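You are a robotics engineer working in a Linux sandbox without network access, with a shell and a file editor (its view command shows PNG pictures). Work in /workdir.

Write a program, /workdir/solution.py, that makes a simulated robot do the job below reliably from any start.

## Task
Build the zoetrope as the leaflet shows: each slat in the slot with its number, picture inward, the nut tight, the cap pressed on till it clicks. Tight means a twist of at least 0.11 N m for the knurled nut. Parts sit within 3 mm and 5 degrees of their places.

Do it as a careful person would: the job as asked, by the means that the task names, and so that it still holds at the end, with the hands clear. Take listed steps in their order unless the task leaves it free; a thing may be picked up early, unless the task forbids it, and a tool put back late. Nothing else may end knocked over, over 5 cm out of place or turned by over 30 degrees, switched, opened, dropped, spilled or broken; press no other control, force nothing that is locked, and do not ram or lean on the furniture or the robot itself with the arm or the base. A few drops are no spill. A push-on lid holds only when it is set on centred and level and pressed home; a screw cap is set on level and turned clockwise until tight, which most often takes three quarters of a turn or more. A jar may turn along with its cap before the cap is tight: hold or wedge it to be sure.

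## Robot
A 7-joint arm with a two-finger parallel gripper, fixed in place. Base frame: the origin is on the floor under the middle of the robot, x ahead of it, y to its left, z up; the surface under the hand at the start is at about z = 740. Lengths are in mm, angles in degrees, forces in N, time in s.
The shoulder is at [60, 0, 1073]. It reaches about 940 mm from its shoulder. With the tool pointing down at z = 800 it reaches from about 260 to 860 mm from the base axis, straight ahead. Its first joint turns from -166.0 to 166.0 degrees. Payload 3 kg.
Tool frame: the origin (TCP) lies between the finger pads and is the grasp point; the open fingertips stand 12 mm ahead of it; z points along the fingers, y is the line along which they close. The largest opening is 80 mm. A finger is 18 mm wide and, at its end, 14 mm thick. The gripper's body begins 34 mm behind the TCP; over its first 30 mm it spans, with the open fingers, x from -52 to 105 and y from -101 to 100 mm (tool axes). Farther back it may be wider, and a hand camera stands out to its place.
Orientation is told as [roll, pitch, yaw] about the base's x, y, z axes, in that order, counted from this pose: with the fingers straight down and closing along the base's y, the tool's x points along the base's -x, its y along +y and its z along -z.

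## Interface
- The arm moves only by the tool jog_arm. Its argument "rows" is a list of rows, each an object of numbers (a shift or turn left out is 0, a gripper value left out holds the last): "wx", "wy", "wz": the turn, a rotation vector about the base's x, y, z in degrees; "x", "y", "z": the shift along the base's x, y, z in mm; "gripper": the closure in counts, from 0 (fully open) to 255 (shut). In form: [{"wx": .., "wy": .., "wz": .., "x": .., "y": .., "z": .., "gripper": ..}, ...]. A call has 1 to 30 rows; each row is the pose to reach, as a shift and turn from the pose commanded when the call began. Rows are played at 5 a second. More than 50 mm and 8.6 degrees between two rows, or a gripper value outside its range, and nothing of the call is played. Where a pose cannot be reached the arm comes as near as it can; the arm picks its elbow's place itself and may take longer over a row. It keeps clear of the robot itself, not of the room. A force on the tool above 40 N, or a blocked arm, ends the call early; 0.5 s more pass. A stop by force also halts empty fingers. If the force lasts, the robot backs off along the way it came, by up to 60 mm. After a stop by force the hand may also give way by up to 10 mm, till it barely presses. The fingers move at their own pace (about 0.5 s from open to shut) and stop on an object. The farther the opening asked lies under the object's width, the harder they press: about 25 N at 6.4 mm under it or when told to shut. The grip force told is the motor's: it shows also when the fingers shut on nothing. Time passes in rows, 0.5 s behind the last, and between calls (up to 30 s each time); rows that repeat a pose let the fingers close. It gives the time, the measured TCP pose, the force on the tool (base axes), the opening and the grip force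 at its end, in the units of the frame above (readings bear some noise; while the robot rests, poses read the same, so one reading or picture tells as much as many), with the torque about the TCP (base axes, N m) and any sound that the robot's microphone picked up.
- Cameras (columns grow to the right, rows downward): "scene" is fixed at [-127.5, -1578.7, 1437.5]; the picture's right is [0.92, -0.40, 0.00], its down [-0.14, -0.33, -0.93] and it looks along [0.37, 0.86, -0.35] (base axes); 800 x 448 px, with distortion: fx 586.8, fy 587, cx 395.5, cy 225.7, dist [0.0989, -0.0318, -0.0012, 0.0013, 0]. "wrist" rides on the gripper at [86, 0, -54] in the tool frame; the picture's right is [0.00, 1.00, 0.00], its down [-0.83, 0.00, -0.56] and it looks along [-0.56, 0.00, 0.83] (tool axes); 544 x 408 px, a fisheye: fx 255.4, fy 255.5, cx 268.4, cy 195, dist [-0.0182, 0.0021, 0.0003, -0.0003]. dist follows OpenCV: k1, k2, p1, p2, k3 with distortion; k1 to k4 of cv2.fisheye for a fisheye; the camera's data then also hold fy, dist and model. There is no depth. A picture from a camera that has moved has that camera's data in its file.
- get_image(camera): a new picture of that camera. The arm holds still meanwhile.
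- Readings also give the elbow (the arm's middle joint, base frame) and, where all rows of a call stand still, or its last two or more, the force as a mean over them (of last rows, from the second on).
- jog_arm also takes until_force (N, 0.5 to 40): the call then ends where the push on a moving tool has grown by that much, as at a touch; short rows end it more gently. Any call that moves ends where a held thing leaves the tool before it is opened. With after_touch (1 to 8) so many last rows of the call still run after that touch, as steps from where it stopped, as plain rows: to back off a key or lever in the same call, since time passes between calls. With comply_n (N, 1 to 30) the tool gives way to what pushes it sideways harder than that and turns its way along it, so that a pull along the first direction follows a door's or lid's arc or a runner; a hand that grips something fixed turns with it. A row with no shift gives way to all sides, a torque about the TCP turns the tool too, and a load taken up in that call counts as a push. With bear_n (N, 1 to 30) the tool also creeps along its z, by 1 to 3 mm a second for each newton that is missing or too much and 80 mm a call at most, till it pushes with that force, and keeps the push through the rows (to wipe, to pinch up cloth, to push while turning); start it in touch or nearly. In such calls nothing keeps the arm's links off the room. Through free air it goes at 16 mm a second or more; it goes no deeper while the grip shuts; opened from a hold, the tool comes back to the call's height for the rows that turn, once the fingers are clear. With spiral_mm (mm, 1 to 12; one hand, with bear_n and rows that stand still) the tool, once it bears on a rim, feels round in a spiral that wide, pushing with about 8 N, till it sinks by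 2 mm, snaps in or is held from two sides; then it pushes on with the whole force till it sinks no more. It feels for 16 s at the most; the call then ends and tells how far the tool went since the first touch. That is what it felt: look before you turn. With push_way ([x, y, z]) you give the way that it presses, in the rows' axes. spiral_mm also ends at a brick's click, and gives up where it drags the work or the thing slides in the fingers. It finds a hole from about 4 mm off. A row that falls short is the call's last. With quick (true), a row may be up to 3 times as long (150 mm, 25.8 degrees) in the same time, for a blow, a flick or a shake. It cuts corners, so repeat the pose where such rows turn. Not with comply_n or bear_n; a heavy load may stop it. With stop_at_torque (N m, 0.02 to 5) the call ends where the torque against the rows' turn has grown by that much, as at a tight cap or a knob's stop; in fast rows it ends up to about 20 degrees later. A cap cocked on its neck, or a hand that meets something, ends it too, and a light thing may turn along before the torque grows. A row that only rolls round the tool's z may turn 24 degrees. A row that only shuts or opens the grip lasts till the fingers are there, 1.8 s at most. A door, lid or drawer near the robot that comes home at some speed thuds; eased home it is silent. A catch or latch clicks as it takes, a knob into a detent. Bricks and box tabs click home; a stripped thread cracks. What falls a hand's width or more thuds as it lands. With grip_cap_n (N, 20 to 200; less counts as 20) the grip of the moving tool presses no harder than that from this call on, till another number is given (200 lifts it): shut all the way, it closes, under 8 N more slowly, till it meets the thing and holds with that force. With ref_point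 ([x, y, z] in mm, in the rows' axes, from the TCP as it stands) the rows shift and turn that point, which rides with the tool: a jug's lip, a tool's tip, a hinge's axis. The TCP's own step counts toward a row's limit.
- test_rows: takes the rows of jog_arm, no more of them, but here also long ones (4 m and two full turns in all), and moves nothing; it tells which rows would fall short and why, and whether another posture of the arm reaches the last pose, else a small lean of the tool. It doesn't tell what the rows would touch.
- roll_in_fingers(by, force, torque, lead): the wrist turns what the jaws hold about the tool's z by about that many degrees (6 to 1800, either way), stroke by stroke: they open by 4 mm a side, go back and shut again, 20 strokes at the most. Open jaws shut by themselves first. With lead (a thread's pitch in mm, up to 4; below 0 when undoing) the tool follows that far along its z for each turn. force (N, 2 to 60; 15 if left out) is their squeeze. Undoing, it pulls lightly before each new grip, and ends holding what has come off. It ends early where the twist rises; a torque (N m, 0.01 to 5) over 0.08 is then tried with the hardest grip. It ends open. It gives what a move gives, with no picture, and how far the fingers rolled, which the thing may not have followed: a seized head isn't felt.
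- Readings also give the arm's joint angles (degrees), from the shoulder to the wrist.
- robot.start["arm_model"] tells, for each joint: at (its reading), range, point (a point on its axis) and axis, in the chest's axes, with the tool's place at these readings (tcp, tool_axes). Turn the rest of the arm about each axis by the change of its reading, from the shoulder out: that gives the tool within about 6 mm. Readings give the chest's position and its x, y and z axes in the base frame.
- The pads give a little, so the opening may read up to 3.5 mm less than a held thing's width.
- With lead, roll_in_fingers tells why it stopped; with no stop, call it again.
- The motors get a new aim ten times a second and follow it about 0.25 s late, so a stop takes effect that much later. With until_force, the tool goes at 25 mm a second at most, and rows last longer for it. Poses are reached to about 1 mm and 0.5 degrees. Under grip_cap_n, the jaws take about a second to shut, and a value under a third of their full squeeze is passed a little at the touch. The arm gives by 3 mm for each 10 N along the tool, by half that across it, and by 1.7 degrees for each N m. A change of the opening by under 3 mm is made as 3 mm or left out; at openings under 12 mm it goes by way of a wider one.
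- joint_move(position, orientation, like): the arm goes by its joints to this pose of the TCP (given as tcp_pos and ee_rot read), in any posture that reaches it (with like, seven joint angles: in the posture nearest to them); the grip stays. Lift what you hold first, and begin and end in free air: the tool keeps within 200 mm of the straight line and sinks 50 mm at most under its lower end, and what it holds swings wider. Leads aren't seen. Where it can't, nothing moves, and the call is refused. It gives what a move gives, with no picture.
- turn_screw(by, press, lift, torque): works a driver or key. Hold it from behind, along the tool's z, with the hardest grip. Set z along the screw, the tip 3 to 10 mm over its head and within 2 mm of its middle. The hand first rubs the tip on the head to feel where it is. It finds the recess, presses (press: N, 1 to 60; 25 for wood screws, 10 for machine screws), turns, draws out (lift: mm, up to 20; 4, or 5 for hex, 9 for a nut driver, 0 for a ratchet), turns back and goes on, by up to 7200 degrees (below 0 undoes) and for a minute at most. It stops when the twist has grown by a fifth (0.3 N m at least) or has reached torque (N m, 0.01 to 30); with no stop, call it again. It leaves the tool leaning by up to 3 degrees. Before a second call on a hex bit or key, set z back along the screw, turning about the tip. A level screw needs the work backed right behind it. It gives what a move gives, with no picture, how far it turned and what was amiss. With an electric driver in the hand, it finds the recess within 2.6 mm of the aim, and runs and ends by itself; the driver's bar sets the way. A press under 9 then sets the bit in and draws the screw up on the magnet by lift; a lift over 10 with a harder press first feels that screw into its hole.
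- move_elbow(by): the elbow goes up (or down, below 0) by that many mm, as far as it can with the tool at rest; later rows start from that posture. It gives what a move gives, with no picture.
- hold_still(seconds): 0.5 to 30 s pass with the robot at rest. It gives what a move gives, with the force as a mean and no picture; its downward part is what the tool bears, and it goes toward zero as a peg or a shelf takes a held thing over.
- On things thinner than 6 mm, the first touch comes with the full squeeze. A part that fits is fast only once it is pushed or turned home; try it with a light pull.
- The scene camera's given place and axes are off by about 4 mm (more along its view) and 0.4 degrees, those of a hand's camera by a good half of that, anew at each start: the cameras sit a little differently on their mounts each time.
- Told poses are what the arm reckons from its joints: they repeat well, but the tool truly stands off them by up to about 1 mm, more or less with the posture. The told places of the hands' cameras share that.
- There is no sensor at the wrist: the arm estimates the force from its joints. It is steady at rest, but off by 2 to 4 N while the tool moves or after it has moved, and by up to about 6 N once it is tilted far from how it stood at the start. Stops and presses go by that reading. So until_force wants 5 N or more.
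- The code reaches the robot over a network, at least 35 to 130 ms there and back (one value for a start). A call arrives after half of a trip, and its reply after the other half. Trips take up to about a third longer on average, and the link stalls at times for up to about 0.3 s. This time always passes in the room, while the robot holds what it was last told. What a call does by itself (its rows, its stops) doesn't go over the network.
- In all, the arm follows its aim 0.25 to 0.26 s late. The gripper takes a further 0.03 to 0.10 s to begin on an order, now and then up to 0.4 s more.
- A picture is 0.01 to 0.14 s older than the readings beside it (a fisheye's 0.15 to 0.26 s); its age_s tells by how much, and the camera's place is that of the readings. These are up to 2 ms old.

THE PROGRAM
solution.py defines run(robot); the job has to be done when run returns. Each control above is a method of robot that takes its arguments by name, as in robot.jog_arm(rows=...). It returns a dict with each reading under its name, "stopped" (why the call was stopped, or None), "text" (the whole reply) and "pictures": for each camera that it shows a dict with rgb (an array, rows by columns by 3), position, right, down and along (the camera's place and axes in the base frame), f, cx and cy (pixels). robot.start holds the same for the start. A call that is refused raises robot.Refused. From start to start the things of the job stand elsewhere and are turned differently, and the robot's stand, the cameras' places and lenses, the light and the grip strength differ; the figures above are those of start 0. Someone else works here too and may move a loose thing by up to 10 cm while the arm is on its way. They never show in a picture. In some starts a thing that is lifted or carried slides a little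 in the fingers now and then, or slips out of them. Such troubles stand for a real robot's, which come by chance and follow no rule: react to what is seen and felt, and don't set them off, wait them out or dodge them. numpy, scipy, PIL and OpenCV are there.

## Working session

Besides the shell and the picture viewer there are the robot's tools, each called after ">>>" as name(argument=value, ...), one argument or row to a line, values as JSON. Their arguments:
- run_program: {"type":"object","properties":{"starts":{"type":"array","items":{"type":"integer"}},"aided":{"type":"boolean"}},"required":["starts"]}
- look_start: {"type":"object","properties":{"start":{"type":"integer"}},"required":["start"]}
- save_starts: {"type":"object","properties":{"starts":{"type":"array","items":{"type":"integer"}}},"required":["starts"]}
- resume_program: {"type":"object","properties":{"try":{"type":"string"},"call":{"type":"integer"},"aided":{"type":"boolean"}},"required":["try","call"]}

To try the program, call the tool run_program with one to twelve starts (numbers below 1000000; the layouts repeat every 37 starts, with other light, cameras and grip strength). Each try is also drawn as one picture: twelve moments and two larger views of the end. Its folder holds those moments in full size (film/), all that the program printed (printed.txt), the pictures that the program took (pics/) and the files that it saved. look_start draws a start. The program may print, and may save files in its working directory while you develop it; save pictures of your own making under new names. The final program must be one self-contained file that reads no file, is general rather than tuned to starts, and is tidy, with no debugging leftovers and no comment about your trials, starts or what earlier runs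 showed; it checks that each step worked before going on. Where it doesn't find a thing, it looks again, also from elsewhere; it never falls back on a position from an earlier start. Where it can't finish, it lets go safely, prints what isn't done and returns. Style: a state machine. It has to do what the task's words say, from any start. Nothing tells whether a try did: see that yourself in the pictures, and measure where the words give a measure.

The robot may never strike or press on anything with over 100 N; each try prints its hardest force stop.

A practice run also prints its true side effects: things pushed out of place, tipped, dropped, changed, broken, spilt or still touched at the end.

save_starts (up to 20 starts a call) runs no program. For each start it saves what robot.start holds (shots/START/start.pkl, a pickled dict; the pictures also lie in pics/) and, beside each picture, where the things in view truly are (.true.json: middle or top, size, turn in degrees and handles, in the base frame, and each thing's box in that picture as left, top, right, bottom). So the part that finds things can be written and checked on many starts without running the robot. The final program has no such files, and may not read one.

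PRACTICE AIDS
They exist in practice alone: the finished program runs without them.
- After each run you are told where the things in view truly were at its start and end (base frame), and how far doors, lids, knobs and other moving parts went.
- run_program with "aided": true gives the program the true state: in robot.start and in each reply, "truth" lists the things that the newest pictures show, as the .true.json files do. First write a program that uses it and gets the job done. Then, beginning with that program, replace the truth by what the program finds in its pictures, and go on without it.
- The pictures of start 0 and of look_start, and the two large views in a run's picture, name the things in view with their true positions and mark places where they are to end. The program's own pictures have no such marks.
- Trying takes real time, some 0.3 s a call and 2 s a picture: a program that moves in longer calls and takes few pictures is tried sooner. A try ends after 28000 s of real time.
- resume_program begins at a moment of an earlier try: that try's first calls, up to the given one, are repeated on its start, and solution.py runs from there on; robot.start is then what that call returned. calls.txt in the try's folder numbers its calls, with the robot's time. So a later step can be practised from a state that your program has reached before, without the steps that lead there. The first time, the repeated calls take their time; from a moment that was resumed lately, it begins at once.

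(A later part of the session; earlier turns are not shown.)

```bash
cd /workdir; wc -l src/*; cat build.sh; cat src/10_head* src/15_kit*
```

```text
   201 src/10_head.py
   359 src/15_kit.py
    82 src/20_view.py
   163 src/30_arm.py
    80 src/40_calib.py
    95 src/50_edges.py
   161 src/60_spot.py
   100 src/65_hunt.py
   129 src/70_bench.py
   124 src/75_pilot.py
   285 src/78_scout.py
   181 src/80_plan.py
   118 src/85_hand.py
   457 src/90_job.py
  2535 total
#!/bin/bash
# usage: build.sh [extra dev file...]  -> solution.py
cd /workdir; cat src/*.py "$@" > solution.py; cat src/*.py > dev/sol.py
"""Builds the zoetrope of the leaflet, guided by the wrist camera and by touch.

Order: column, bearing, disk, collar, nut, cap, slats 1 to 12, hoop.
Lengths are in mm and angles in degrees, in the robot's base frame.
"""
from collections import Counter
from contextlib import contextmanager, suppress
from copy import copy
from dataclasses import dataclass, replace
from enum import Enum, auto
from functools import cached_property, partial
from itertools import islice, product

import cv2
import numpy as np
from scipy.optimize import least_squares, linear_sum_assignment
from scipy.signal import fftconvolve
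from scipy.spatial import cKDTree
from scipy.spatial.transform import Rotation


class Setback(Exception):
    """A step did not work out and may be tried again."""


class Lost(Setback):
    """A thing does not show where it was."""

    def __init__(self, thing):
        super().__init__(f"the {thing.name} is not where it was")
        self.thing = thing


class GiveUp(Exception):
    """The job cannot be finished."""


# ---------------------------------------------------------------- geometry

FRONT, SIDE, UP = np.eye(3)
TOOL_DOWN = np.diag([-1.0, 1.0, -1.0])


def turn(vector):
    return Rotation.from_rotvec(vector, degrees=True).as_matrix()


def turn_between(start, end):
    return Rotation.from_matrix(end @ start.T).as_rotvec(degrees=True)


def angle_between(start, end):
    return float(np.degrees(np.arccos(np.clip(((start * end).sum() - 1) / 2, -1, 1))))


def heading(angle):
    a = np.radians(angle)
    return np.stack([np.cos(a), np.sin(a), np.zeros_like(a, float)], -1)


def bearing_of(vector):
    return float(np.degrees(np.arctan2(vector[1], vector[0])))


def wrap(angle):
    return (angle + 180) % 360 - 180


def unit(vectors):
    return vectors / (np.linalg.norm(vectors, axis=-1, keepdims=True) + 1e-9)


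def at(point, z):
    return np.array([point[0], point[1], z], float)


def apart(a, b):
    return float(np.hypot(a[0] - b[0], a[1] - b[1]))


def ring(radius, z, count=None):
    count = count or int(radius) + 6
    return radius * heading(np.arange(count) * 360 / count) + z * UP


def lattice(xs, ys, zs):
    return np.stack(np.meshgrid(xs, ys, zs), -1).reshape(-1, 3).astype(float)


def tool_axes(yaw, lean=0.0, roll=0.0):
    """The tool pointing down; a positive lean raises its camera side."""
    return Rotation.from_euler("xyz", [roll, lean, yaw], degrees=True).as_matrix() @ TOOL_DOWN


@dataclass(frozen=True, eq=False)
class Pose:
    """A place with three axes, which stand as columns."""
    place: np.ndarray
    axes: np.ndarray

    @property
    def facing(self):
        return bearing_of(self.axes[:, 0])

    @property
    def tilt(self):
        return float(np.degrees(np.arccos(np.clip(self.axes[2, 2], -1, 1))))

    def world(self, points):
        return self.place + points @ self.axes.T

    def local(self, points):
        return (points - self.place) @ self.axes

    def carry(self, other):
        """A pose that is told in this frame, as seen from outside."""
        return replace(other, place=self.world(other.place), axes=self.axes @ other.axes)

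    def relate(self, other):
        """A pose as told in this frame."""
        return replace(other, place=self.local(other.place), axes=self.axes.T @ other.axes)

    def shifted(self, by):
        return replace(self, place=self.place + by)

    def raised(self, by):
        return self.shifted(by * UP)

    def backed(self, by):
        """A pose of the tool, drawn upward between the planes of its pads."""
        return self.shifted(by * unit(UP - self.axes[2, 1] * self.axes[:, 1]))

    def spun(self, by):
        return replace(self, axes=turn(by * UP) @ self.axes)


def upright(place, facing=0.0):
    return Pose(np.array(place, float), turn(facing * UP))


# ---------------------------------------------------------------- the hand

# Boxes in the tool frame, mirrored in y: x from and to, y from and to, z from and to.
HAND = np.array([[-19, 19, 0, 102, -55, -34], [-25, 25, 0, 102, -100, -55], [-31, 31, 0, 104, -158, -100],
                 [-53, 0, 0, 17, -86, -44], [73, 113, 0, 16, -95, -50], [0, 80, 0, 16, -104, -68]], float)
FINGERS = np.array([[-9, 9, 0, 14.5, -5, 12], [-10, 10, 0, 27, -34, -5]], float)
CAMERA = np.array([86, 0, -54.0])


def box_distance(points, boxes):
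    outside = np.maximum(np.maximum(boxes[:, 0::2] - points[:, None], points[:, None] - boxes[:, 1::2]), 0)
    return np.sqrt((outside ** 2).sum(-1).min(initial=1e6))


def box_depth(boxes, axes):
    """How far below the TCP the lowest corner of mirrored boxes lies."""
    x, y, z = -axes[2]
    return ((x * boxes[:, :2]).max(1) + abs(y) * boxes[:, 3] + (z * boxes[:, 4:]).max(1)).max()


def cylinder_distance(points, origin, axis, start, end, radius):
    """The least distance of points from a cylinder that reaches from start to end along an axis."""
    along = (points - origin) @ axis
    off = np.linalg.norm(points - origin - along[:, None] * axis, axis=1)
    return np.hypot(np.maximum(off - radius, 0), along - np.clip(along, start, end)).min(initial=1e3)


@dataclass(frozen=True, eq=False)
class Grip(Pose):
    """A pose of the tool with its opening, the width it will shut on, and how much it is disliked.

    With a true grip a thing can go straight to its place in the zoetrope.
    """
    opening: float = 80.0
    width: float = 0.0
    cost: float = 0.0
    true: bool = False

    @property
    def fingers(self):
        return FINGERS + np.array([0, 0, 1, 1, 0, 0]) * self.opening / 2

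    @classmethod
    def poke(cls, point, yaw, lean=0.0):
        """The shut fingers with their lowest edge on a point."""
        axes = tool_axes(yaw, lean)
        return cls(point - axes @ [-9 * np.sign(lean), 0, 12], axes, 0, 0, abs(lean))

    def holding(self, tool):
        """The pose of a thing that the tool holds with this grip, which is told in the thing's frame."""
        axes = tool.axes @ self.axes.T
        return Pose(tool.place - axes @ self.place, axes)

    def dearer(self, by):
        return replace(self, cost=self.cost + by)

    def over(self, level):
        """The same grip, raised where its fingertips would touch a level."""
        return self.raised(max(0.0, level + 1.2 + box_depth(self.fingers, self.axes) - self.place[2]))


# ---------------------------------------------------------------- the kit
#
# Each thing has its own frame, with z up from the middle of its underside and x to its front. In that frame it tells
#   points:  points on its surface, to keep clear of;
#   outline: points on its edges, their tangents, and which of them show from an eye;
#   skin:    patches of its surface, as points, normals as long as their areas, and paints (see paint_evidence);
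#   rests:   the turns from upright with which it may be laid on the bench, the best first;
#   tips:    the tilts from those at which it may be let go;
< truncated lines 283-342 >
...ape(1, 6)

    @cached_property
    def middle(self):
        return self.box[0, 5] / 2 * UP

    @cached_property
    def straight(self):
        """The grips from straight above."""
        return [grip for grip in self.grips if grip.cost == 0]

    def ups(self, up):
        """The directions in it that point up when it lies flat, which may depend on the one that does now."""
        return [turn(rest)[2] for rest in self.rests]

    def lying(self, spot, axes):
        """Its pose with these axes, its middle over a spot, and its lowest point as high as that."""
        return Pose(spot - at(axes @ self.middle, (self.points @ axes[2]).min()), axes)


class Round(Thing):
    """A small turned part with a hole through it, which is the same either way up."""
    rests = flips = (0 * UP, 180 * SIDE)
    tips = tuple(range(-36, 37, 12))
    slides, slant = True, 20

    def __init__(self, name, tint, radius, height, hole, grip, bevel=0.1):
        self.name, self.tint = name, tint
        self.radius, self.height, self.hole, self.grip, self.bevel = radius, height, hole, grip, bevel

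    @cached_property
    def points(self):
        return np.concatenate([ring(r, z) for r in (3, self.radius) for z in (0, self.height)])

    def ups(self, up):
        return UP, -UP, unit(at(up, 0))

    def rim(self, eye, radius, z, up):
        """The edge of a face that looks up or down."""
        return circle_edge(radius - self.bevel, z, 40, (wall_view(eye, radius, z, 40) > 0) | (up * (eye[2] - z) > 0))

    def bore(self, eye):
        return join(circle_edge(self.hole, self.height, 20, eye[2] > self.height),
                    circle_edge(self.hole, 0, 20, eye[2] < 0))

    def outline(self, eye):
        r, h = self.radius, self.height
        return join(self.rim(eye, r, 0, -1), self.rim(eye, r, h, 1), wall_edges(eye, r, 0, h), self.bore(eye))

    @cached_property
    def skin(self):
        r, h = self.radius, self.height
        return join(wall_patches(r, 0, h), *(patches(ring(0.75 * r, z, 14), up * UP, np.pi * r * r)
                                             for z, up in ((0, -1), (h, 1))))

    @cached_property
    def grips(self):
        """Straight from above; leaning or off its middle, to reach farther; or from any side, to stand it up again."""
        width, slip = 2 * self.radius, min(6.5, self.height / 2 - 1)
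        grips = []
        for yaw, lean, off in product(np.arange(0, 360, 7.5), (0, 10, -10, 16, -18, 20, 24, 28, 32, 36, 44),
                                      (0, slip, -slip)):
            straight = lean == 0 and off == 0
            true = straight or self.slides
            grips.append(Grip(off * heading(yaw) + self.grip * UP, tool_axes(yaw, lean), width + 14, width,
                              15 * (not straight) + 30 * (not true) + abs(lean) + 2 * abs(off), true))
        for yaw, lean in product(range(0, 360, 15), range(-180, 180, 6)):
            tilt = min(abs(wrap(lean + rest[1] - 12)) for rest in self.rests)
            grips.append(Grip(self.middle, tool_axes(yaw, lean), width + 14, width, 150 + 6 * max(tilt - 36, 0)))
        return grips


class Nut(Round):
    """A knurled disc with a boss under it."""
    rests = flips = Thing.flips
    tips = (*Round.tips, 90, -90, 96, -96, 102, -102, 180)
    slides = False
    BOSS, UNDERSIDE = 7, 6
    stances = (180 * SIDE, *(tilt * heading(way) for tilt, way in product((40, 90), range(0, 360, 45))))

    def outline(self, eye):
        r, low, high = self.radius, self.UNDERSIDE, self.height
        points, tangents, shows = join(self.rim(eye, self.BOSS, 0, -1), wall_edges(eye, self.BOSS, 0, low),
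                                       circle_edge(self.BOSS, low, 20, wall_view(eye, self.BOSS, low, 20) > 0))
        passing = points + (eye - points) * ((low - points[:, 2:]) / (eye[2] - points[:, 2:] + 1e-9))
        boss = points, tangents, shows & ((eye[2] < low) | (np.hypot(*passing.T[:2]) > r))
        return join(self.rim(eye, r, low, -1), self.rim(eye, r, high, 1), wall_edges(eye, r, low, high), boss,
                    self.bore(eye))

    @cached_property
    def skin(self):
        r, low = self.radius, self.UNDERSIDE
        return join(wall_patches(r, low, self.height), patches(ring(0.75 * r, self.height, 14), UP, np.pi * r * r),
                    patches(ring(0.75 * r, low, 14), -UP, np.pi * r * r), wall_patches(self.BOSS, 0, low))


class Cap(Round):
    """A short tube under a dome."""
    rests = flips = Thing.flips
    slides = False
    stances = tuple(90 * heading(way) for way in range(0, 360, 30))

    def outline(self, eye):
        r, centre = self.radius, (self.height - self.radius) * UP
        sight = unit(eye - centre)
        side = unit(np.cross(UP, sight))
        round_it = ring(1, 0, 40) @ np.array([side, np.cross(sight, side), sight])
        return join(self.rim(eye, r, 0, -1), wall_edges(eye, r, 0, centre[2]), circle_edge(self.hole, 0, 20, eye[2] < 0),
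                    (centre + r * round_it, np.cross(sight, round_it), round_it[:, 2] > -0.01))

    @cached_property
    def skin(self):
        r, wall = self.radius, self.height - self.radius
        domes = (ring(np.sqrt(1 - z * z), z, 14) for z in (0.17, 0.5, 0.87))
        return join(wall_patches(r, 0, wall), patches(ring(0.75 * r, 0, 14), -UP, np.pi * r * r),
                    *(patches(r * dome + wall * UP, dome, 2 * np.pi * r * r / 3) for dome in domes))


class Disk(Round):
    """The drum's slotted floor with its hub; its x points to slot 1."""
    rests = flips = Thing.flips
    tips, slant = Thing.tips, Thing.slant
    RADIUS, FLOOR, RIM, SLOTS = 100.5, 6.2, 14.7, 87.9

    @cached_property
    def points(self):
        return np.concatenate([ring(r, z) for r, z in ((self.RADIUS, 0), (self.RADIUS, self.RIM), (91, self.RIM),
                                                       (82, self.RIM), (self.radius, self.height), (20, 12))])

    @cached_property
    def slots(self):
        return [upright(self.SLOTS * heading(out) + self.FLOOR * UP, out + 180) for out in range(0, -360, -30)]

    def floor(self, eye, turned, filled):
        """Points along twelve rays on its floor, and which are hidden by neither the hub nor a filled slot's slat."""
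        angle, radius = (m.ravel() for m in np.meshgrid(turned - 30 * np.arange(12), np.arange(34, 76, 4.0)))
        points = radius[:, None] * heading(angle) + self.FLOOR * UP
        sight = (eye - points) / np.linalg.norm((eye - points)[:, :2], axis=1, keepdims=True)
        to_axis = -(points * sight)[:, :2].sum(1)
        miss = radius ** 2 - to_axis ** 2
        hidden = (to_axis > 0) & (miss < self.radius ** 2) & (to_axis * sight[:, 2] < 75)
        wall = points + (to_axis + np.sqrt(self.SLOTS ** 2 - miss))[:, None] * sight
        for slot in filled:
            _, side, up = slot.local(wall).T
            hidden |= (wall[:, :2] @ slot.place[:2] > 0) & (abs(side) < 24) & (up < Slat.HEIGHT + 4)
        return points, heading(angle), ~hidden

    def outline(self, eye, filled=()):
        """The dark lines between the sectors of its floor."""
        return self.floor(eye, 15, filled)


class Foot(Thing):
    name = "foot"
    RADIUS, EDGE, TOP, SHOULDER, SPINDLE = 67, 8.3, 22, 112, 137
    points = np.concatenate([ring(RADIUS, EDGE), ring(45, 15), ring(22, TOP),
                             *(ring(4, z) for z in range(SPINDLE, TOP, -8))])

    def outline(self, eye):
        return circle_edge(self.RADIUS, self.EDGE, 120, wall_view(eye, self.RADIUS, self.EDGE, 120) < 0)


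class Hoop(Thing):
    name, tint = "hoop", "red"
    rise = 80
    INNER, OUTER, SKIRT, HEIGHT = 83.4, 98.2, 98.5, 14
    points = np.concatenate([ring(INNER, HEIGHT), ring(91, HEIGHT), ring(SKIRT, HEIGHT), ring(SKIRT, 0)])
    skin = join(patches(ring(86, HEIGHT, 24), UP, 4200), patches(ring(96, HEIGHT, 24), UP, 4200),
                patches(ring(SKIRT, 6, 24), ring(1, 0, 24), 8700))

    def outline(self, eye):
        wall_shows = wall_view(eye, self.OUTER, self.HEIGHT, 90) > -0.1 * unit(eye)[2]
        far = -wall_view(eye, self.INNER, self.HEIGHT, 90)
        return join(circle_edge(self.OUTER, self.HEIGHT, 90, ~wall_shows), circle_edge(self.SKIRT, 0, 90, wall_shows),
                    circle_edge(self.INNER, self.HEIGHT, 90, (far < 0.1) | (far > 0.8)),
                    circle_edge(self.SKIRT - 1, 0, 90, far > 0.85))

    @cached_property
    def grips(self):
        width = self.OUTER - self.INNER
        return [Grip((self.INNER + width / 2) * heading(out) + 17 * UP, tool_axes(out + 90 * side, lean), 34, width,
                     2 * abs(lean), True) for out, side, lean in product(range(0, 360, 15), (1, -1), (0, 20))]


class Slat(Thing):
    """A picture slat: black, with a white panel on its front that bears a ball of its own hue."""
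    rests = (90 * SIDE, -90 * SIDE, 90 * FRONT, -90 * FRONT, 0 * UP)
    flips = (0 * UP, 180 * FRONT, 180 * SIDE, 180 * UP)
    rise = 110
    WIDTH, THICK, HEIGHT, PANEL_BOTTOM, PANEL_TOP = 41, 5, 96, 22, 65.5
    HUES = np.array([2, 16, 32, 50, 80, 127, 169, 194, 228, 268, 306, 341])
    points = lattice([-THICK / 2, THICK / 2], np.linspace(-WIDTH / 2, WIDTH / 2, 7), np.linspace(0, HEIGHT, 11))

    def __init__(self, number):
        self.number, self.name, self.hue = number, f"slat {number}", self.HUES[number - 1]
        self.ball = np.array([self.THICK / 2, 0, 32.5 + 21.7 * np.sin(np.pi * (number - 1) / 12)])

    @cached_property
    def skin(self):
        """Its front, its back with a small pale numeral near the foot, and its rims."""
        x, y, across = self.THICK / 2, self.WIDTH / 2, [-16, -6, 6, 16]
        return join(patches(lattice(x, across, [4, 10, 92]), FRONT, 850),
                    patches(lattice(x, [-16, 16], [70, 77, 85]), FRONT, 500),
                    patches(lattice(x, [-14, 14], [26, 35, 44, 53, 61]), FRONT, 900, paint=1),
                    patches(lattice(x, [-14, 0, 14], 17), FRONT, 300, paint=2),
                    patches(self.ball + lattice(0, [-4, 4], [-4, 4]), FRONT, 900, paint=2),
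                    patches(lattice(-x, [-16, 16], np.arange(4, 93, 11)), -FRONT, 2200),
                    patches(lattice(-x, 0, [4, 48, 72, 92]), -FRONT, 1200),
                    patches(lattice(-x, [-2, 2], [21, 24, 27]), -FRONT, 300, paint=1),
                    *(patches(lattice(0, side * y, [4, 33, 63, 92]), side * SIDE, 300) for side in (1, -1)),
                    *(patches(lattice(0, [-16, 16], z), up * UP, 130) for z, up in ((0, -1), (self.HEIGHT, 1))))

    def outline(self, eye):
        """The edges of its box that part a face in sight from a hidden one."""
        half, pieces = np.array([self.THICK, self.WIDTH, self.HEIGHT]) / 2, []
        for along, count in enumerate((3, 7, 10)):
            run, others = np.eye(3)[along], np.delete(np.eye(3), along, 0)
            for signs in product((1, -1), repeat=2):
                faces = signs * (others @ (eye - self.middle)) > others @ half
                points = self.middle + half * (signs @ others + np.linspace(-1, 1, count + 2)[1:-1, None] * run)
                pieces.append(line_edge(points, run, faces.sum() == 1))
        return join(*pieces)

    @classmethod
    def head(cls, eye):
        """The outline of its black head while it stands."""
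        across, down, back = np.arange(-16, 17, 4), cls.HEIGHT - np.arange(3, 28, 4), -np.sign(eye[0]) * cls.THICK / 2
        sides = (line_edge(lattice(back if side * eye[1] > cls.WIDTH / 2 else -back, side * cls.WIDTH / 2, down), UP)
                 for side in (1, -1))
        return join(line_edge(lattice(back, across, cls.HEIGHT), SIDE),
                    line_edge(lattice(cls.THICK / 2, across, cls.PANEL_TOP), SIDE, eye[0] > 30), *sides)

    @cached_property
    def grips(self):
        """By its faces, leaning in its plane; or, for when it has fallen, by its edges from the front or the back."""
        leans = (0, 8, -8, 16, -16, 22, -22, 30, 38, 45, -45, -60, 90)
        faces = [Grip(np.array([0, off, self.HEIGHT - depth]), tool_axes(90 * side, lean), 22, self.THICK,
                      abs(lean) + 30 * (abs(lean) > 22) + abs(off) + cost, True)
                 for side, lean, off, (depth, cost) in product((1, -1), leans, (0, 10, -10), ((8, 0), (4, 4), (-3, 60)))]
        edges = [Grip(height * UP - 6 * tool_axes(yaw, lean)[:, 2], tool_axes(yaw, lean), self.WIDTH + 18, self.WIDTH,
                      60 + abs(height - 68) / 2 + abs(abs(lean) - 50) / 4)
                 for yaw, lean, height in product((0, 180), (-48, -56, -68, -90, 72, 90, -115), (68, 82, 48, 28, 12))]
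        return faces + edges

    @cached_property
    def pinches(self):
        """Grips on its very top, which may lean across it, with the opening that just cages it."""
        poses = ((tool_axes(90 * side, 0, roll), np.radians(roll))
                 for side, roll in product((1, -1), (0, 10, -10, 20, -20, 28, -28)))
        return [Grip((self.HEIGHT - 3) * UP - 8 * axes[:, 2], axes, 24, 6.2 * np.cos(roll) + 6 * abs(np.sin(roll)),
                     2 * abs(np.degrees(roll))) for axes, roll in poses]

    @cached_property
    def pushes(self):
        """Poses of the shut fingers that reach under the hoop and hold it upright from the front."""
        corner = np.array([self.THICK / 2 - 0.7, 0, self.HEIGHT - 17])
        return [Grip(corner - tool_axes(yaw, lean) @ [9 * np.sign(lean), 0, 12], tool_axes(yaw, lean), 0, 0, cost)
                for yaw, lean, cost in ((0, 24, 0), (180, -22, 10))]


class Rack(Thing):
    name = "rack"
    FLOOR, RIM = 6, 19
    points = lattice(np.linspace(-28, 28, 5), np.linspace(-160, 160, 41), RIM)
    slots = [upright(place) for place in lattice(0, np.arange(-130, 131, 52), FLOOR)]


class Leaflet(Thing):
    """The leaflet on its easel; its frame stands in the middle of its lower edge."""
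    name = "leaflet"
    WIDTH = 420
    points = np.concatenate([*(lattice(-z / np.sqrt(3), np.linspace(-210, 210, 54), z) for z in range(0, 271, 10)),
                             lattice(np.arange(-195, 0, 15), np.linspace(-210, 210, 28), 3)])


COLUMN = Round("column", "brown", 18, 36, 4.1, grip=26, bevel=0.9)
BEARING = Round("bearing", "grey", 15, 10, 3.9, grip=13.5)
DISK = Disk("disk", "brown", 16, 34, 3.8, grip=28)
COLLAR = Round("collar", "grey", 12, 9, 4.0, grip=13.5)
NUT = Nut("nut", "brass", 14, 14, 3.1, grip=13.5, bevel=0.3)
CAP = Cap("cap", "red", 9, 18, 3.0, grip=16)
FOOT, HOOP, LEAFLET, RACKS = Foot(), Hoop(), Leaflet(), (Rack(), Rack())
STACK = (COLUMN, BEARING, DISK, COLLAR, NUT, CAP)
SLATS = tuple(Slat(number) for number in range(1, 13))
ORDER = (*STACK, *SLATS, HOOP)

# Each thing's place in the zoetrope: what carries it, and its pose on that.
HOMES = {**{part: (FOOT, upright(z * UP)) for part, z in zip(STACK, (22, 58, 68, 102, 113, 128))},
         **{slat: (DISK, slot) for slat, slot in zip(SLATS, DISK.slots)},
         HOOP: (DISK, upright((Disk.FLOOR + Slat.HEIGHT + 3 - Hoop.HEIGHT) * UP))}
```

```bash
cd /workdir; cat src/90_job*
```

```text
# ---------------------------------------------------------------- the job

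class State(Enum):
    SURVEY = auto()
    CHOOSE = auto()
    FETCH = auto()
    SET_DOWN = auto()
    SHIFT_RACK = auto()
    DRAG = auto()
    THREAD = auto()
    TIGHTEN = auto()
    PRESS = auto()
    SEAT_SLAT = auto()
    TURN_DRUM = auto()
    STRAIGHTEN = auto()
    SEAT_HOOP = auto()
    INSPECT = auto()
    RECOVER = auto()
    SEARCH = auto()
    GIVE_UP = auto()
    DONE = auto()


class Job:
    """The state machine: each state is the method of its name, which returns the next state."""
    PATIENCE = 70

    def __init__(self, robot):
        self.arm, self.bench = Arm(robot), Bench()
        self.pilot, self.planner = Pilot(self.arm, self.bench), Planner(self.arm, self.bench)
        self.scout, self.hand = Scout(self.arm, self.bench, self.pilot), Hand(self.arm, self.bench, self.pilot)
        self.thing = None
        self.lost_at = None
        self.trouble = "it takes too many steps"
        self.slats_upright = False
        self.counts = Counter()
        self.dragged = {rack: np.zeros(3) for rack in RACKS}

    def run(self, state=State.SURVEY):
        while state is not State.DONE:
            if self.count("steps", self.bench.next) > self.PATIENCE:
                state = State.GIVE_UP
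            state = self.step(state)

    def step(self, state):
        try:
            return getattr(self, state.name.lower())()
        except Lost as trouble:
            self.trouble, self.thing, self.lost_at = trouble, trouble.thing, None
            return State.SEARCH
        except Setback as trouble:
            self.trouble = trouble
            return State.RECOVER
        except GiveUp as trouble:
            self.trouble = trouble
            return State.GIVE_UP

    def count(self, *key):
        """How often this has come up, this time included."""
        self.counts[key] += 1
        return self.counts[key]

    def survey(self):
        self.scout.survey(17 * (self.count("survey") % 3 - 1))
        return State.CHOOSE

    def choose(self):
        """Goes on with the next thing, or first sees to one that the drum would be in the way of."""
        bench, self.thing = self.bench, self.hand.thing or self.bench.next
        if not len(bench.free_spots):
            return State.SURVEY
        if self.hand.thing:
            return self.placing()
        if self.thing is None:
            return State.INSPECT
        if self.thing is CAP and bench.knows(CAP) and bench.holder(CAP):
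            return State.PRESS
        if self.thing is HOOP and not self.slats_upright and bench.knows(HOOP) and not bench.lies_askew(HOOP):
            return State.STRAIGHTEN
        for later in {DISK: (COLLAR, NUT, CAP), SLATS[0]: SLATS[1:]}.get(self.thing, ()):
            if bench.knows(later) and not self.planner.is_handy(later) and self.count("ahead", later) < 3:
                self.thing = later
                return State.SHIFT_RACK if later in SLATS else State.FETCH
        return State.FETCH

    def placing(self):
        """The state that puts down what is held."""
        if self.thing in SLATS:
            return State.SEAT_SLAT
        if self.thing is not self.bench.next or not self.hand.grip.true:
            return State.SET_DOWN
        if self.thing is HOOP:
            return State.SEAT_HOOP if self.slats_upright else State.SET_DOWN
        return State.THREAD

    # Taking things up and putting them aside

    def fetch(self):
        bench, planner, thing = self.bench, self.planner, self.thing
        if not bench.knows(thing) or (bench.lies_askew(thing) and thing is not self.scout.just_found):
            raise Lost(thing)
        grip = planner.direct_grip(thing) if thing in SLATS else planner.grip(thing)
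        if grip is None and thing in SLATS:
            can_turn = bench.slats_in(DISK) and not bench.lies_askew(thing) and planner.true_grip(thing)
            if can_turn and self.count("turn", thing) < 3:
                return State.TURN_DRUM
            grip = planner.passing_grip(thing)
        if grip is None:
            return State.DRAG if bench.lies_askew(thing) else State.SHIFT_RACK
        if thing in SLATS and not grip.true:
            self.scout.check_spindle(*self.scout.look_over(bench.place(DISK), 230, (90,)))
        pose, grip = self.look_before_taking(thing, grip)
        if pose is None:
            return State.FETCH
        self.hand.take(thing, pose, grip)
        self.scout.just_found = None
        if bench.holder(thing) is FOOT:
            return State.TIGHTEN
        self.hand.draw_out()
        return self.placing()

    def look_before_taking(self, thing, grip):
        """Measures a thing from close by and hovers over the grip; tells its pose and the grip, unless it has moved."""
        arm, bench, scout = self.arm, self.bench, self.scout
        planned, holder = bench.pose(thing), bench.holder(thing)
        if holder in RACKS:
            pose = scout.check_slat(thing, scout.face_slat(thing, grip))
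        else:
            self.pilot.travel(grip.backed(min(thing.rise, 80)))
            if holder:
                scout.check_spindle(arm.look())
            elif not bench.lies_askew(thing):
                scout.check(thing, arm.look())
            pose = bench.pose(thing)
        if apart(bench.place(thing), planned.place) > 5 or angle_between(pose.axes, planned.axes) > 4:
            return None, None
        grip = pose.carry(planned.relate(grip))
        if holder in RACKS:
            self.pilot.travel(grip.backed(30))
        return pose, grip

    def set_down(self):
        """Puts what is held on the bench, where it can be taken with a better grip."""
        arm, bench, hand, thing = self.arm, self.bench, self.hand, self.thing
        down = self.planner.free_spot(thing, hand.grip)
        if down is None:
            raise GiveUp(f"there is no free place for the {thing.name}")
        self.pilot.travel(down.backed(30))
        hand.check_hold()
        arm.feel(down.backed(0.5), 8, step=4)
        pose = hand.pose
        hand.release(hand.grip.width + 5, 24, rows=6)
        hand.release(down.opening, 21, rows=1)
        standing = upright(at(pose.place, bench.table), pose.facing * (thing is DISK))
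        bench.enter(thing, pose if thing in SLATS else standing)
        return State.CHOOSE

    def drag(self):
        """Slides a thing under the fingertips out of a place where it cannot be gripped."""
        arm, bench, thing = self.arm, self.bench, self.thing
        way = None if bench.holder(thing) else self.planner.drag(thing)
        if way is None:
            raise GiveUp(f"there is no way to take hold of the {thing.name}")
        self.pilot.travel(way[0].raised(25))
        self.scout.just_found = None
        if arm.feel(way[0].raised(-8), 7):
            start, pose = arm.aim, way[0].relate(bench.pose(thing))
            for step in way[1:]:
                arm.play(arm.rows_to(replace(step, place=at(step.place, start.place[2])), step=6, swing=4))
            bench.enter(thing, way[-1].carry(pose))
        arm.lift(25, step=8)
        return State.CHOOSE

    def shift_rack(self):
        """Drags a rack a little by one of its slats, to make room for the hand."""
        arm, bench = self.arm, self.bench
        shift = self.planner.rack_shift(self.thing, self.dragged)
        if shift is None:
            self.counts["ahead", self.thing] = 3
            return State.DRAG if self.thing is bench.next else State.CHOOSE
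        by, slat, grip = shift
        rack = bench.holder(slat)
        pose, grip = self.look_before_taking(slat, grip)
        if pose:
            self.hand.close_on(grip)
            arm.feel(grip.shifted(by), 18, step=2.5)
            moved = at(arm.tool.place - grip.place, 0)
            self.dragged[rack] += moved
            bench.enter(rack, bench.pose(rack).shifted(0.93 * moved))
            self.hand.release(9, 30, rows=5)
        return State.CHOOSE

    # The parts on the spindle

    def thread(self):
        arm, bench, hand, part = self.arm, self.bench, self.hand, self.thing
        hover = self.planner.over_spindle(part, hand.grip)
        if hover is None:
            return State.SET_DOWN
        self.pilot.travel(hover)
        view = arm.look()
        hand.check_hold()
        if part is not DISK:
            self.scout.check_spindle(view)
        tip = upright(bench.pose(FOOT).world(Foot.SPINDLE * UP), hand.pose.facing)
        if apart(tip.place, hand.pose.place) > 6:
            return State.THREAD
        arm.heard = ""
        if part is CAP:
            hand.feel_in(tip, 12, 5, 8, HOLE_SEARCH)
            hand.release(2 * CAP.radius + 14, 30)
            bench.put(CAP, FOOT, HOMES[CAP][1].raised(1))
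            return State.PRESS
        if part is NUT:
            hand.feel_in(tip, 24, 9, 8, HOLE_SEARCH)
            return State.TIGHTEN
        hand.feel_in(tip, 14, 9, 10, HOLE_SEARCH)
        shoulder = upright(at(hand.pose.place, bench.table + Foot.SHOULDER), tip.facing)
        depth = min(shoulder.place[2] - bench.home(part).place[2] - 1.5, hand.grip.place[2] + 7)
        hand.feel_in(shoulder, depth, depth / 2, 10, SHOULDER_SEARCH)
        return self.leave_on_spindle()

    def leave_on_spindle(self):
        """Lets go of the part, and sees that it sits at its place."""
        arm, bench, part = self.arm, self.bench, self.thing
        bench.mount(part)
        if part is DISK:
            bench.enter(DISK, upright(bench.place(DISK), self.hand.pose.facing))
        self.hand.release(2 * part.radius + 14, bench.table + Foot.SPINDLE + 45 - arm.aim.place[2], step=15)
        view = arm.look()
        with suppress(Lost):
            self.scout.check_spindle(view)
        if not self.scout.is_home(part, [view]) and (part.slides or self.count("unseen", part) < 2):
            bench.lose(part)
            raise Lost(part)
        return State.CHOOSE

    def tighten(self):
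        """Runs the nut down, and then feels that it takes well over the twist that counts as tight."""
        arm = self.arm
        with self.hand.never_lifting():
            for _ in range(5):
                reply = arm.call("roll_in_fingers", by=720, force=15, torque=0.16, lead=1.0)
                if "rose to the torque" in reply["text"]:
                    break
            arm.line(replace(arm.aim, place=at(self.bench.place(FOOT), arm.aim.place[2])))
            arm.fingers(0)
            if not any(twist > 0.22 for twist in self.hand.twists(-2.5, 5)):
                raise Setback("the nut is not tight")
        return self.leave_on_spindle()

    def press(self):
        """Presses on the cap with the shut fingers, a little harder with each step, till it clicks."""
        arm, top = self.arm, self.bench.home(CAP).world(CAP.height * UP)
        poke = self.planner.best((Grip.poke(top, yaw) for yaw in YAWS), (FOOT, *STACK), (0, 20))
        if poke is None:
            raise GiveUp("the cap is out of reach")
        self.pilot.travel(poke.raised(20))
        self.scout.check_spindle(arm.look())
        poke = replace(poke, place=at(self.bench.place(FOOT), poke.place[2]))
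        arm.line(poke.raised(12), rest=1)
        if not arm.feel(poke.raised(-4), 8):
            raise Lost(CAP)
        step = min(1.5 * self.count("press"), 4.5)
        for _ in range(int(24 / step)):
            if arm.heard_click or not arm.play(arm.rows_to(arm.aim.raised(-step), rest=2)):
                break
        arm.line(poke.raised(5), step=8)
        if not arm.heard_click:
            raise Setback("the cap does not click")
        return self.leave_on_spindle()

    # The slats

    def seat_slat(self):
        """Stands the slat that is held in its slot or, with a grip that does not fit there, in another for now."""
        arm, bench, hand, slat = self.arm, self.bench, self.hand, self.thing
        stand = self.planner.free_slot(slat, hand.grip)
        if stand is None:
            return State.SET_DOWN
        holder, slot = stand
        depth, true_grip = holder.RIM - holder.FLOOR, hand.grip.true
        for high in (True, False):
            over = bench.pose(holder).carry(slot).raised(depth + 16).carry(hand.grip)
            self.pilot.travel(high and self.pilot.aloft(over) or over)
            view = arm.look()
            hand.check_hold()
            if holder is DISK and true_grip:
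                self.scout.check_spindle(view)
        mouth = bench.pose(holder).carry(slot).raised(depth)
        smooth = hand.feel_in(mouth, depth - 3, 4, 7, SLOT_SEARCH)
        if not arm.reply["stopped"]:
            arm.lift(-2.5, step=1, rest=3)
        hand.release_slat()
        bench.put(slat, holder, slot)
        self.slats_upright = False
        if not (smooth and true_grip):
            self.measure_leans()
        return State.CHOOSE

    def turn_drum(self):
        """Turns the drum so that the next slots come within reach."""
        turns = np.array([by for by in range(-165, 166, 15) if by])
        gains = self.planner.easy_slats(self.bench.pose(DISK).facing + turns) - abs(turns) / 200
        self.turn_by([turns[i] for i in np.argsort(-gains) if gains[i] > 0])
        return State.CHOOSE

    def turn_by(self, turns):
        """Makes the first of these turns that it can, by a slat that stands in the drum."""
        arm, bench = self.arm, self.bench
        way = self.planner.drum_turn(turns)
        if way is None:
            raise Setback("the drum cannot be turned as it has to be")
        by, slat, grip = way
        pose, grip = self.look_before_taking(slat, grip)
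        if pose:
            drum = bench.pose(DISK)
            self.hand.close_on(grip)
            angles = np.r_[np.linspace(0, by, int(abs(by) / 3) + 2), by, by]
            arm.follow([drum.spun(angle).carry(drum.relate(grip)) for angle in angles])
            bench.enter(DISK, drum.spun(by))
            self.hand.release(8.5, 50, rows=8, step=6)
            self.scout.check_spindle(arm.look())

    def measure_leans(self):
        """How far each seated slat leans outward, and the views that tell it; one that is amiss is looked for."""
        bench = self.bench
        views = self.scout.look_over(bench.place(DISK), 260, (-90, 90), aside=0)
        if not self.scout.find(DISK, views, bench.place(DISK), 20):
            raise Lost(DISK)
        leans = {slat: slat_lean(views, bench.home(slat)) for slat in bench.done if slat in SLATS}
        for slat, lean in leans.items():
            if not abs(lean) < 6 and self.count("unseen", slat) < 3:
                bench.lose(slat)
                raise Lost(slat)
        return leans, views

    def straighten(self):
        """Pinches the tops of slats that lean, since the hoop only goes over upright ones."""
        leans, _ = self.measure_leans()
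        fussy = self.count("straighten") < 5
        crooked = [slat for slat, lean in leans.items() if lean > 2 or (fussy and lean < -2)]
        for slat in crooked:
            grip = self.planner.best(map(self.bench.pose(slat).carry, slat.pinches), (slat,), (0, 30))
            if grip is None:
                self.turn_by((90, -90, 60, -60))
                break
            self.pilot.travel(grip.backed(25))
            self.arm.line(grip, step=10, rest=1)
            self.hand.release(grip.width, 12, rows=8, step=4)
        self.slats_upright = not crooked
        return State.CHOOSE

    # The hoop

    def seat_hoop(self):
        arm, bench, hand = self.arm, self.bench, self.hand
        away = at(hand.pose.place - bench.place(DISK), 0)
        if hand.pose.place[2] < bench.place(DISK)[2]:
            hand.bring(hand.pose.shifted(unit(away) * max(0, 215 - np.linalg.norm(away))), step=8)
        grips = (upright(bench.home(HOOP).place + 24 * UP, yaw).carry(hand.grip) for yaw in YAWS)
        hover = self.planner.best((replace(grip, cost=abs(apart(grip.place, arm.chain.shoulder) - 540) / 20)
                                   for grip in grips), SLATS, (0, -24))
        if hover is None:
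            return State.SET_DOWN
        self.pilot.travel(hover)
        for gap in (19, 15):
            view = arm.look()
            hand.check_hold()
            self.scout.check_drum(view)
            fit = fit_outline([view], HOOP.outline, hand.pose, TILTING, 7)
            if fit.share(40) < 0.3:
                raise Setback("the hoop does not show in the hand")
            self.pilot.load = HOOP, fit.pose.relate(replace(hand.grip, place=arm.aim.place, axes=arm.aim.axes))
            hand.bring(upright(bench.home(HOOP).place + gap * UP, fit.pose.facing), step=3, swing=1, rest=2)
        arm.lift(2 - gap, step=1.5, rest=2)
        hand.release(24, 40, rows=5)
        bench.mount(HOOP)
        return State.CHOOSE

    def inspect(self):
        """Sees that the hoop sits at its place, and pushes back the slats that lean inward under it."""
        bench, home = self.bench, self.bench.home(HOOP)
        leans, views = self.measure_leans()
        fit = fit_outline(views, HOOP.outline, home.raised(2), TILTING, 7)
        if fit.share() < 0.4 or np.abs(fit.pose.place - home.place).max() > 2.6 or fit.pose.tilt > 1.6:
            self.slats_upright = False
            bench.lose(HOOP)
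            raise Lost(HOOP)
        rounds = self.count("inspect")
        crooked = [slat for slat, lean in leans.items() if lean < (-1.8 if rounds < 3 else -2.7)]
        if not crooked:
            return State.DONE
        if rounds > 8:
            print("Built, but these still lean inward:", ", ".join(slat.name for slat in crooked))
            return State.DONE
        for slat in crooked:
            self.push_out(slat)
        return State.INSPECT

    def push_out(self, slat):
        arm, pose = self.arm, self.bench.pose(slat)
        push = self.planner.best(map(pose.carry, slat.pushes), (slat,), (0, 40), least=2)
        if push:
            clear = push.shifted(14 * pose.axes[:, 0])
            self.pilot.travel(clear.raised(30))
            arm.line(clear, step=10)
            arm.line(push, step=2, rest=8)
            arm.line(clear, step=2)

    # When something has gone wrong

    def recover(self):
        """Backs off after a setback.

        What is still held is tried again, and then set down for a new grip; what has left the fingers is looked for.
        """
        arm, hand = self.arm, self.hand
        arm.settle(1.5)
        holds, self.lost_at, self.scout.just_found = hand.holds(), arm.tool.place, None
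        if not holds:
            arm.fingers(arm.gap + 14)
        if arm.aim.place[2] < self.pilot.clear_height(arm.aim):
            arm.play(arm.rows_to(arm.aim.backed(24), step=8))
        if holds:
            self.thing, tries = hand.thing, self.count("held", hand.thing)
            if tries % (4 if hand.thing in SLATS else 2) == 0:
                return State.SET_DOWN
            if hand.thing in SLATS:
                self.scout.measure_held(90 * (tries % 4 - 1))
        elif hand.thing:
            self.thing, self.pilot.load = hand.thing, None
            return State.SEARCH
        return State.CHOOSE

    def search(self):
        self.scout.search(self.thing, self.lost_at)
        return State.CHOOSE

    def give_up(self):
        """Puts down what is held, draws the hand clear, and tells what is left."""
        arm, bench, hand = self.arm, self.bench, self.hand
        with suppress(Setback, GiveUp):
            if hand.holds():
                self.thing = hand.thing
                self.set_down()
        with suppress(Setback):
            if hand.holds():
                arm.feel(arm.aim.raised(bench.table - arm.aim.place[2]), 8, step=4)
            hand.release(arm.gap + 14, max(0, bench.table + 260 - arm.aim.place[2]))
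        left = [thing.name for thing in ORDER if thing not in bench.done] or ["the last check"]
        print(f"Stopped, as {self.trouble}. Not done:", ", ".join(left))
        return State.DONE


def run(robot):
    Job(robot).run()
```

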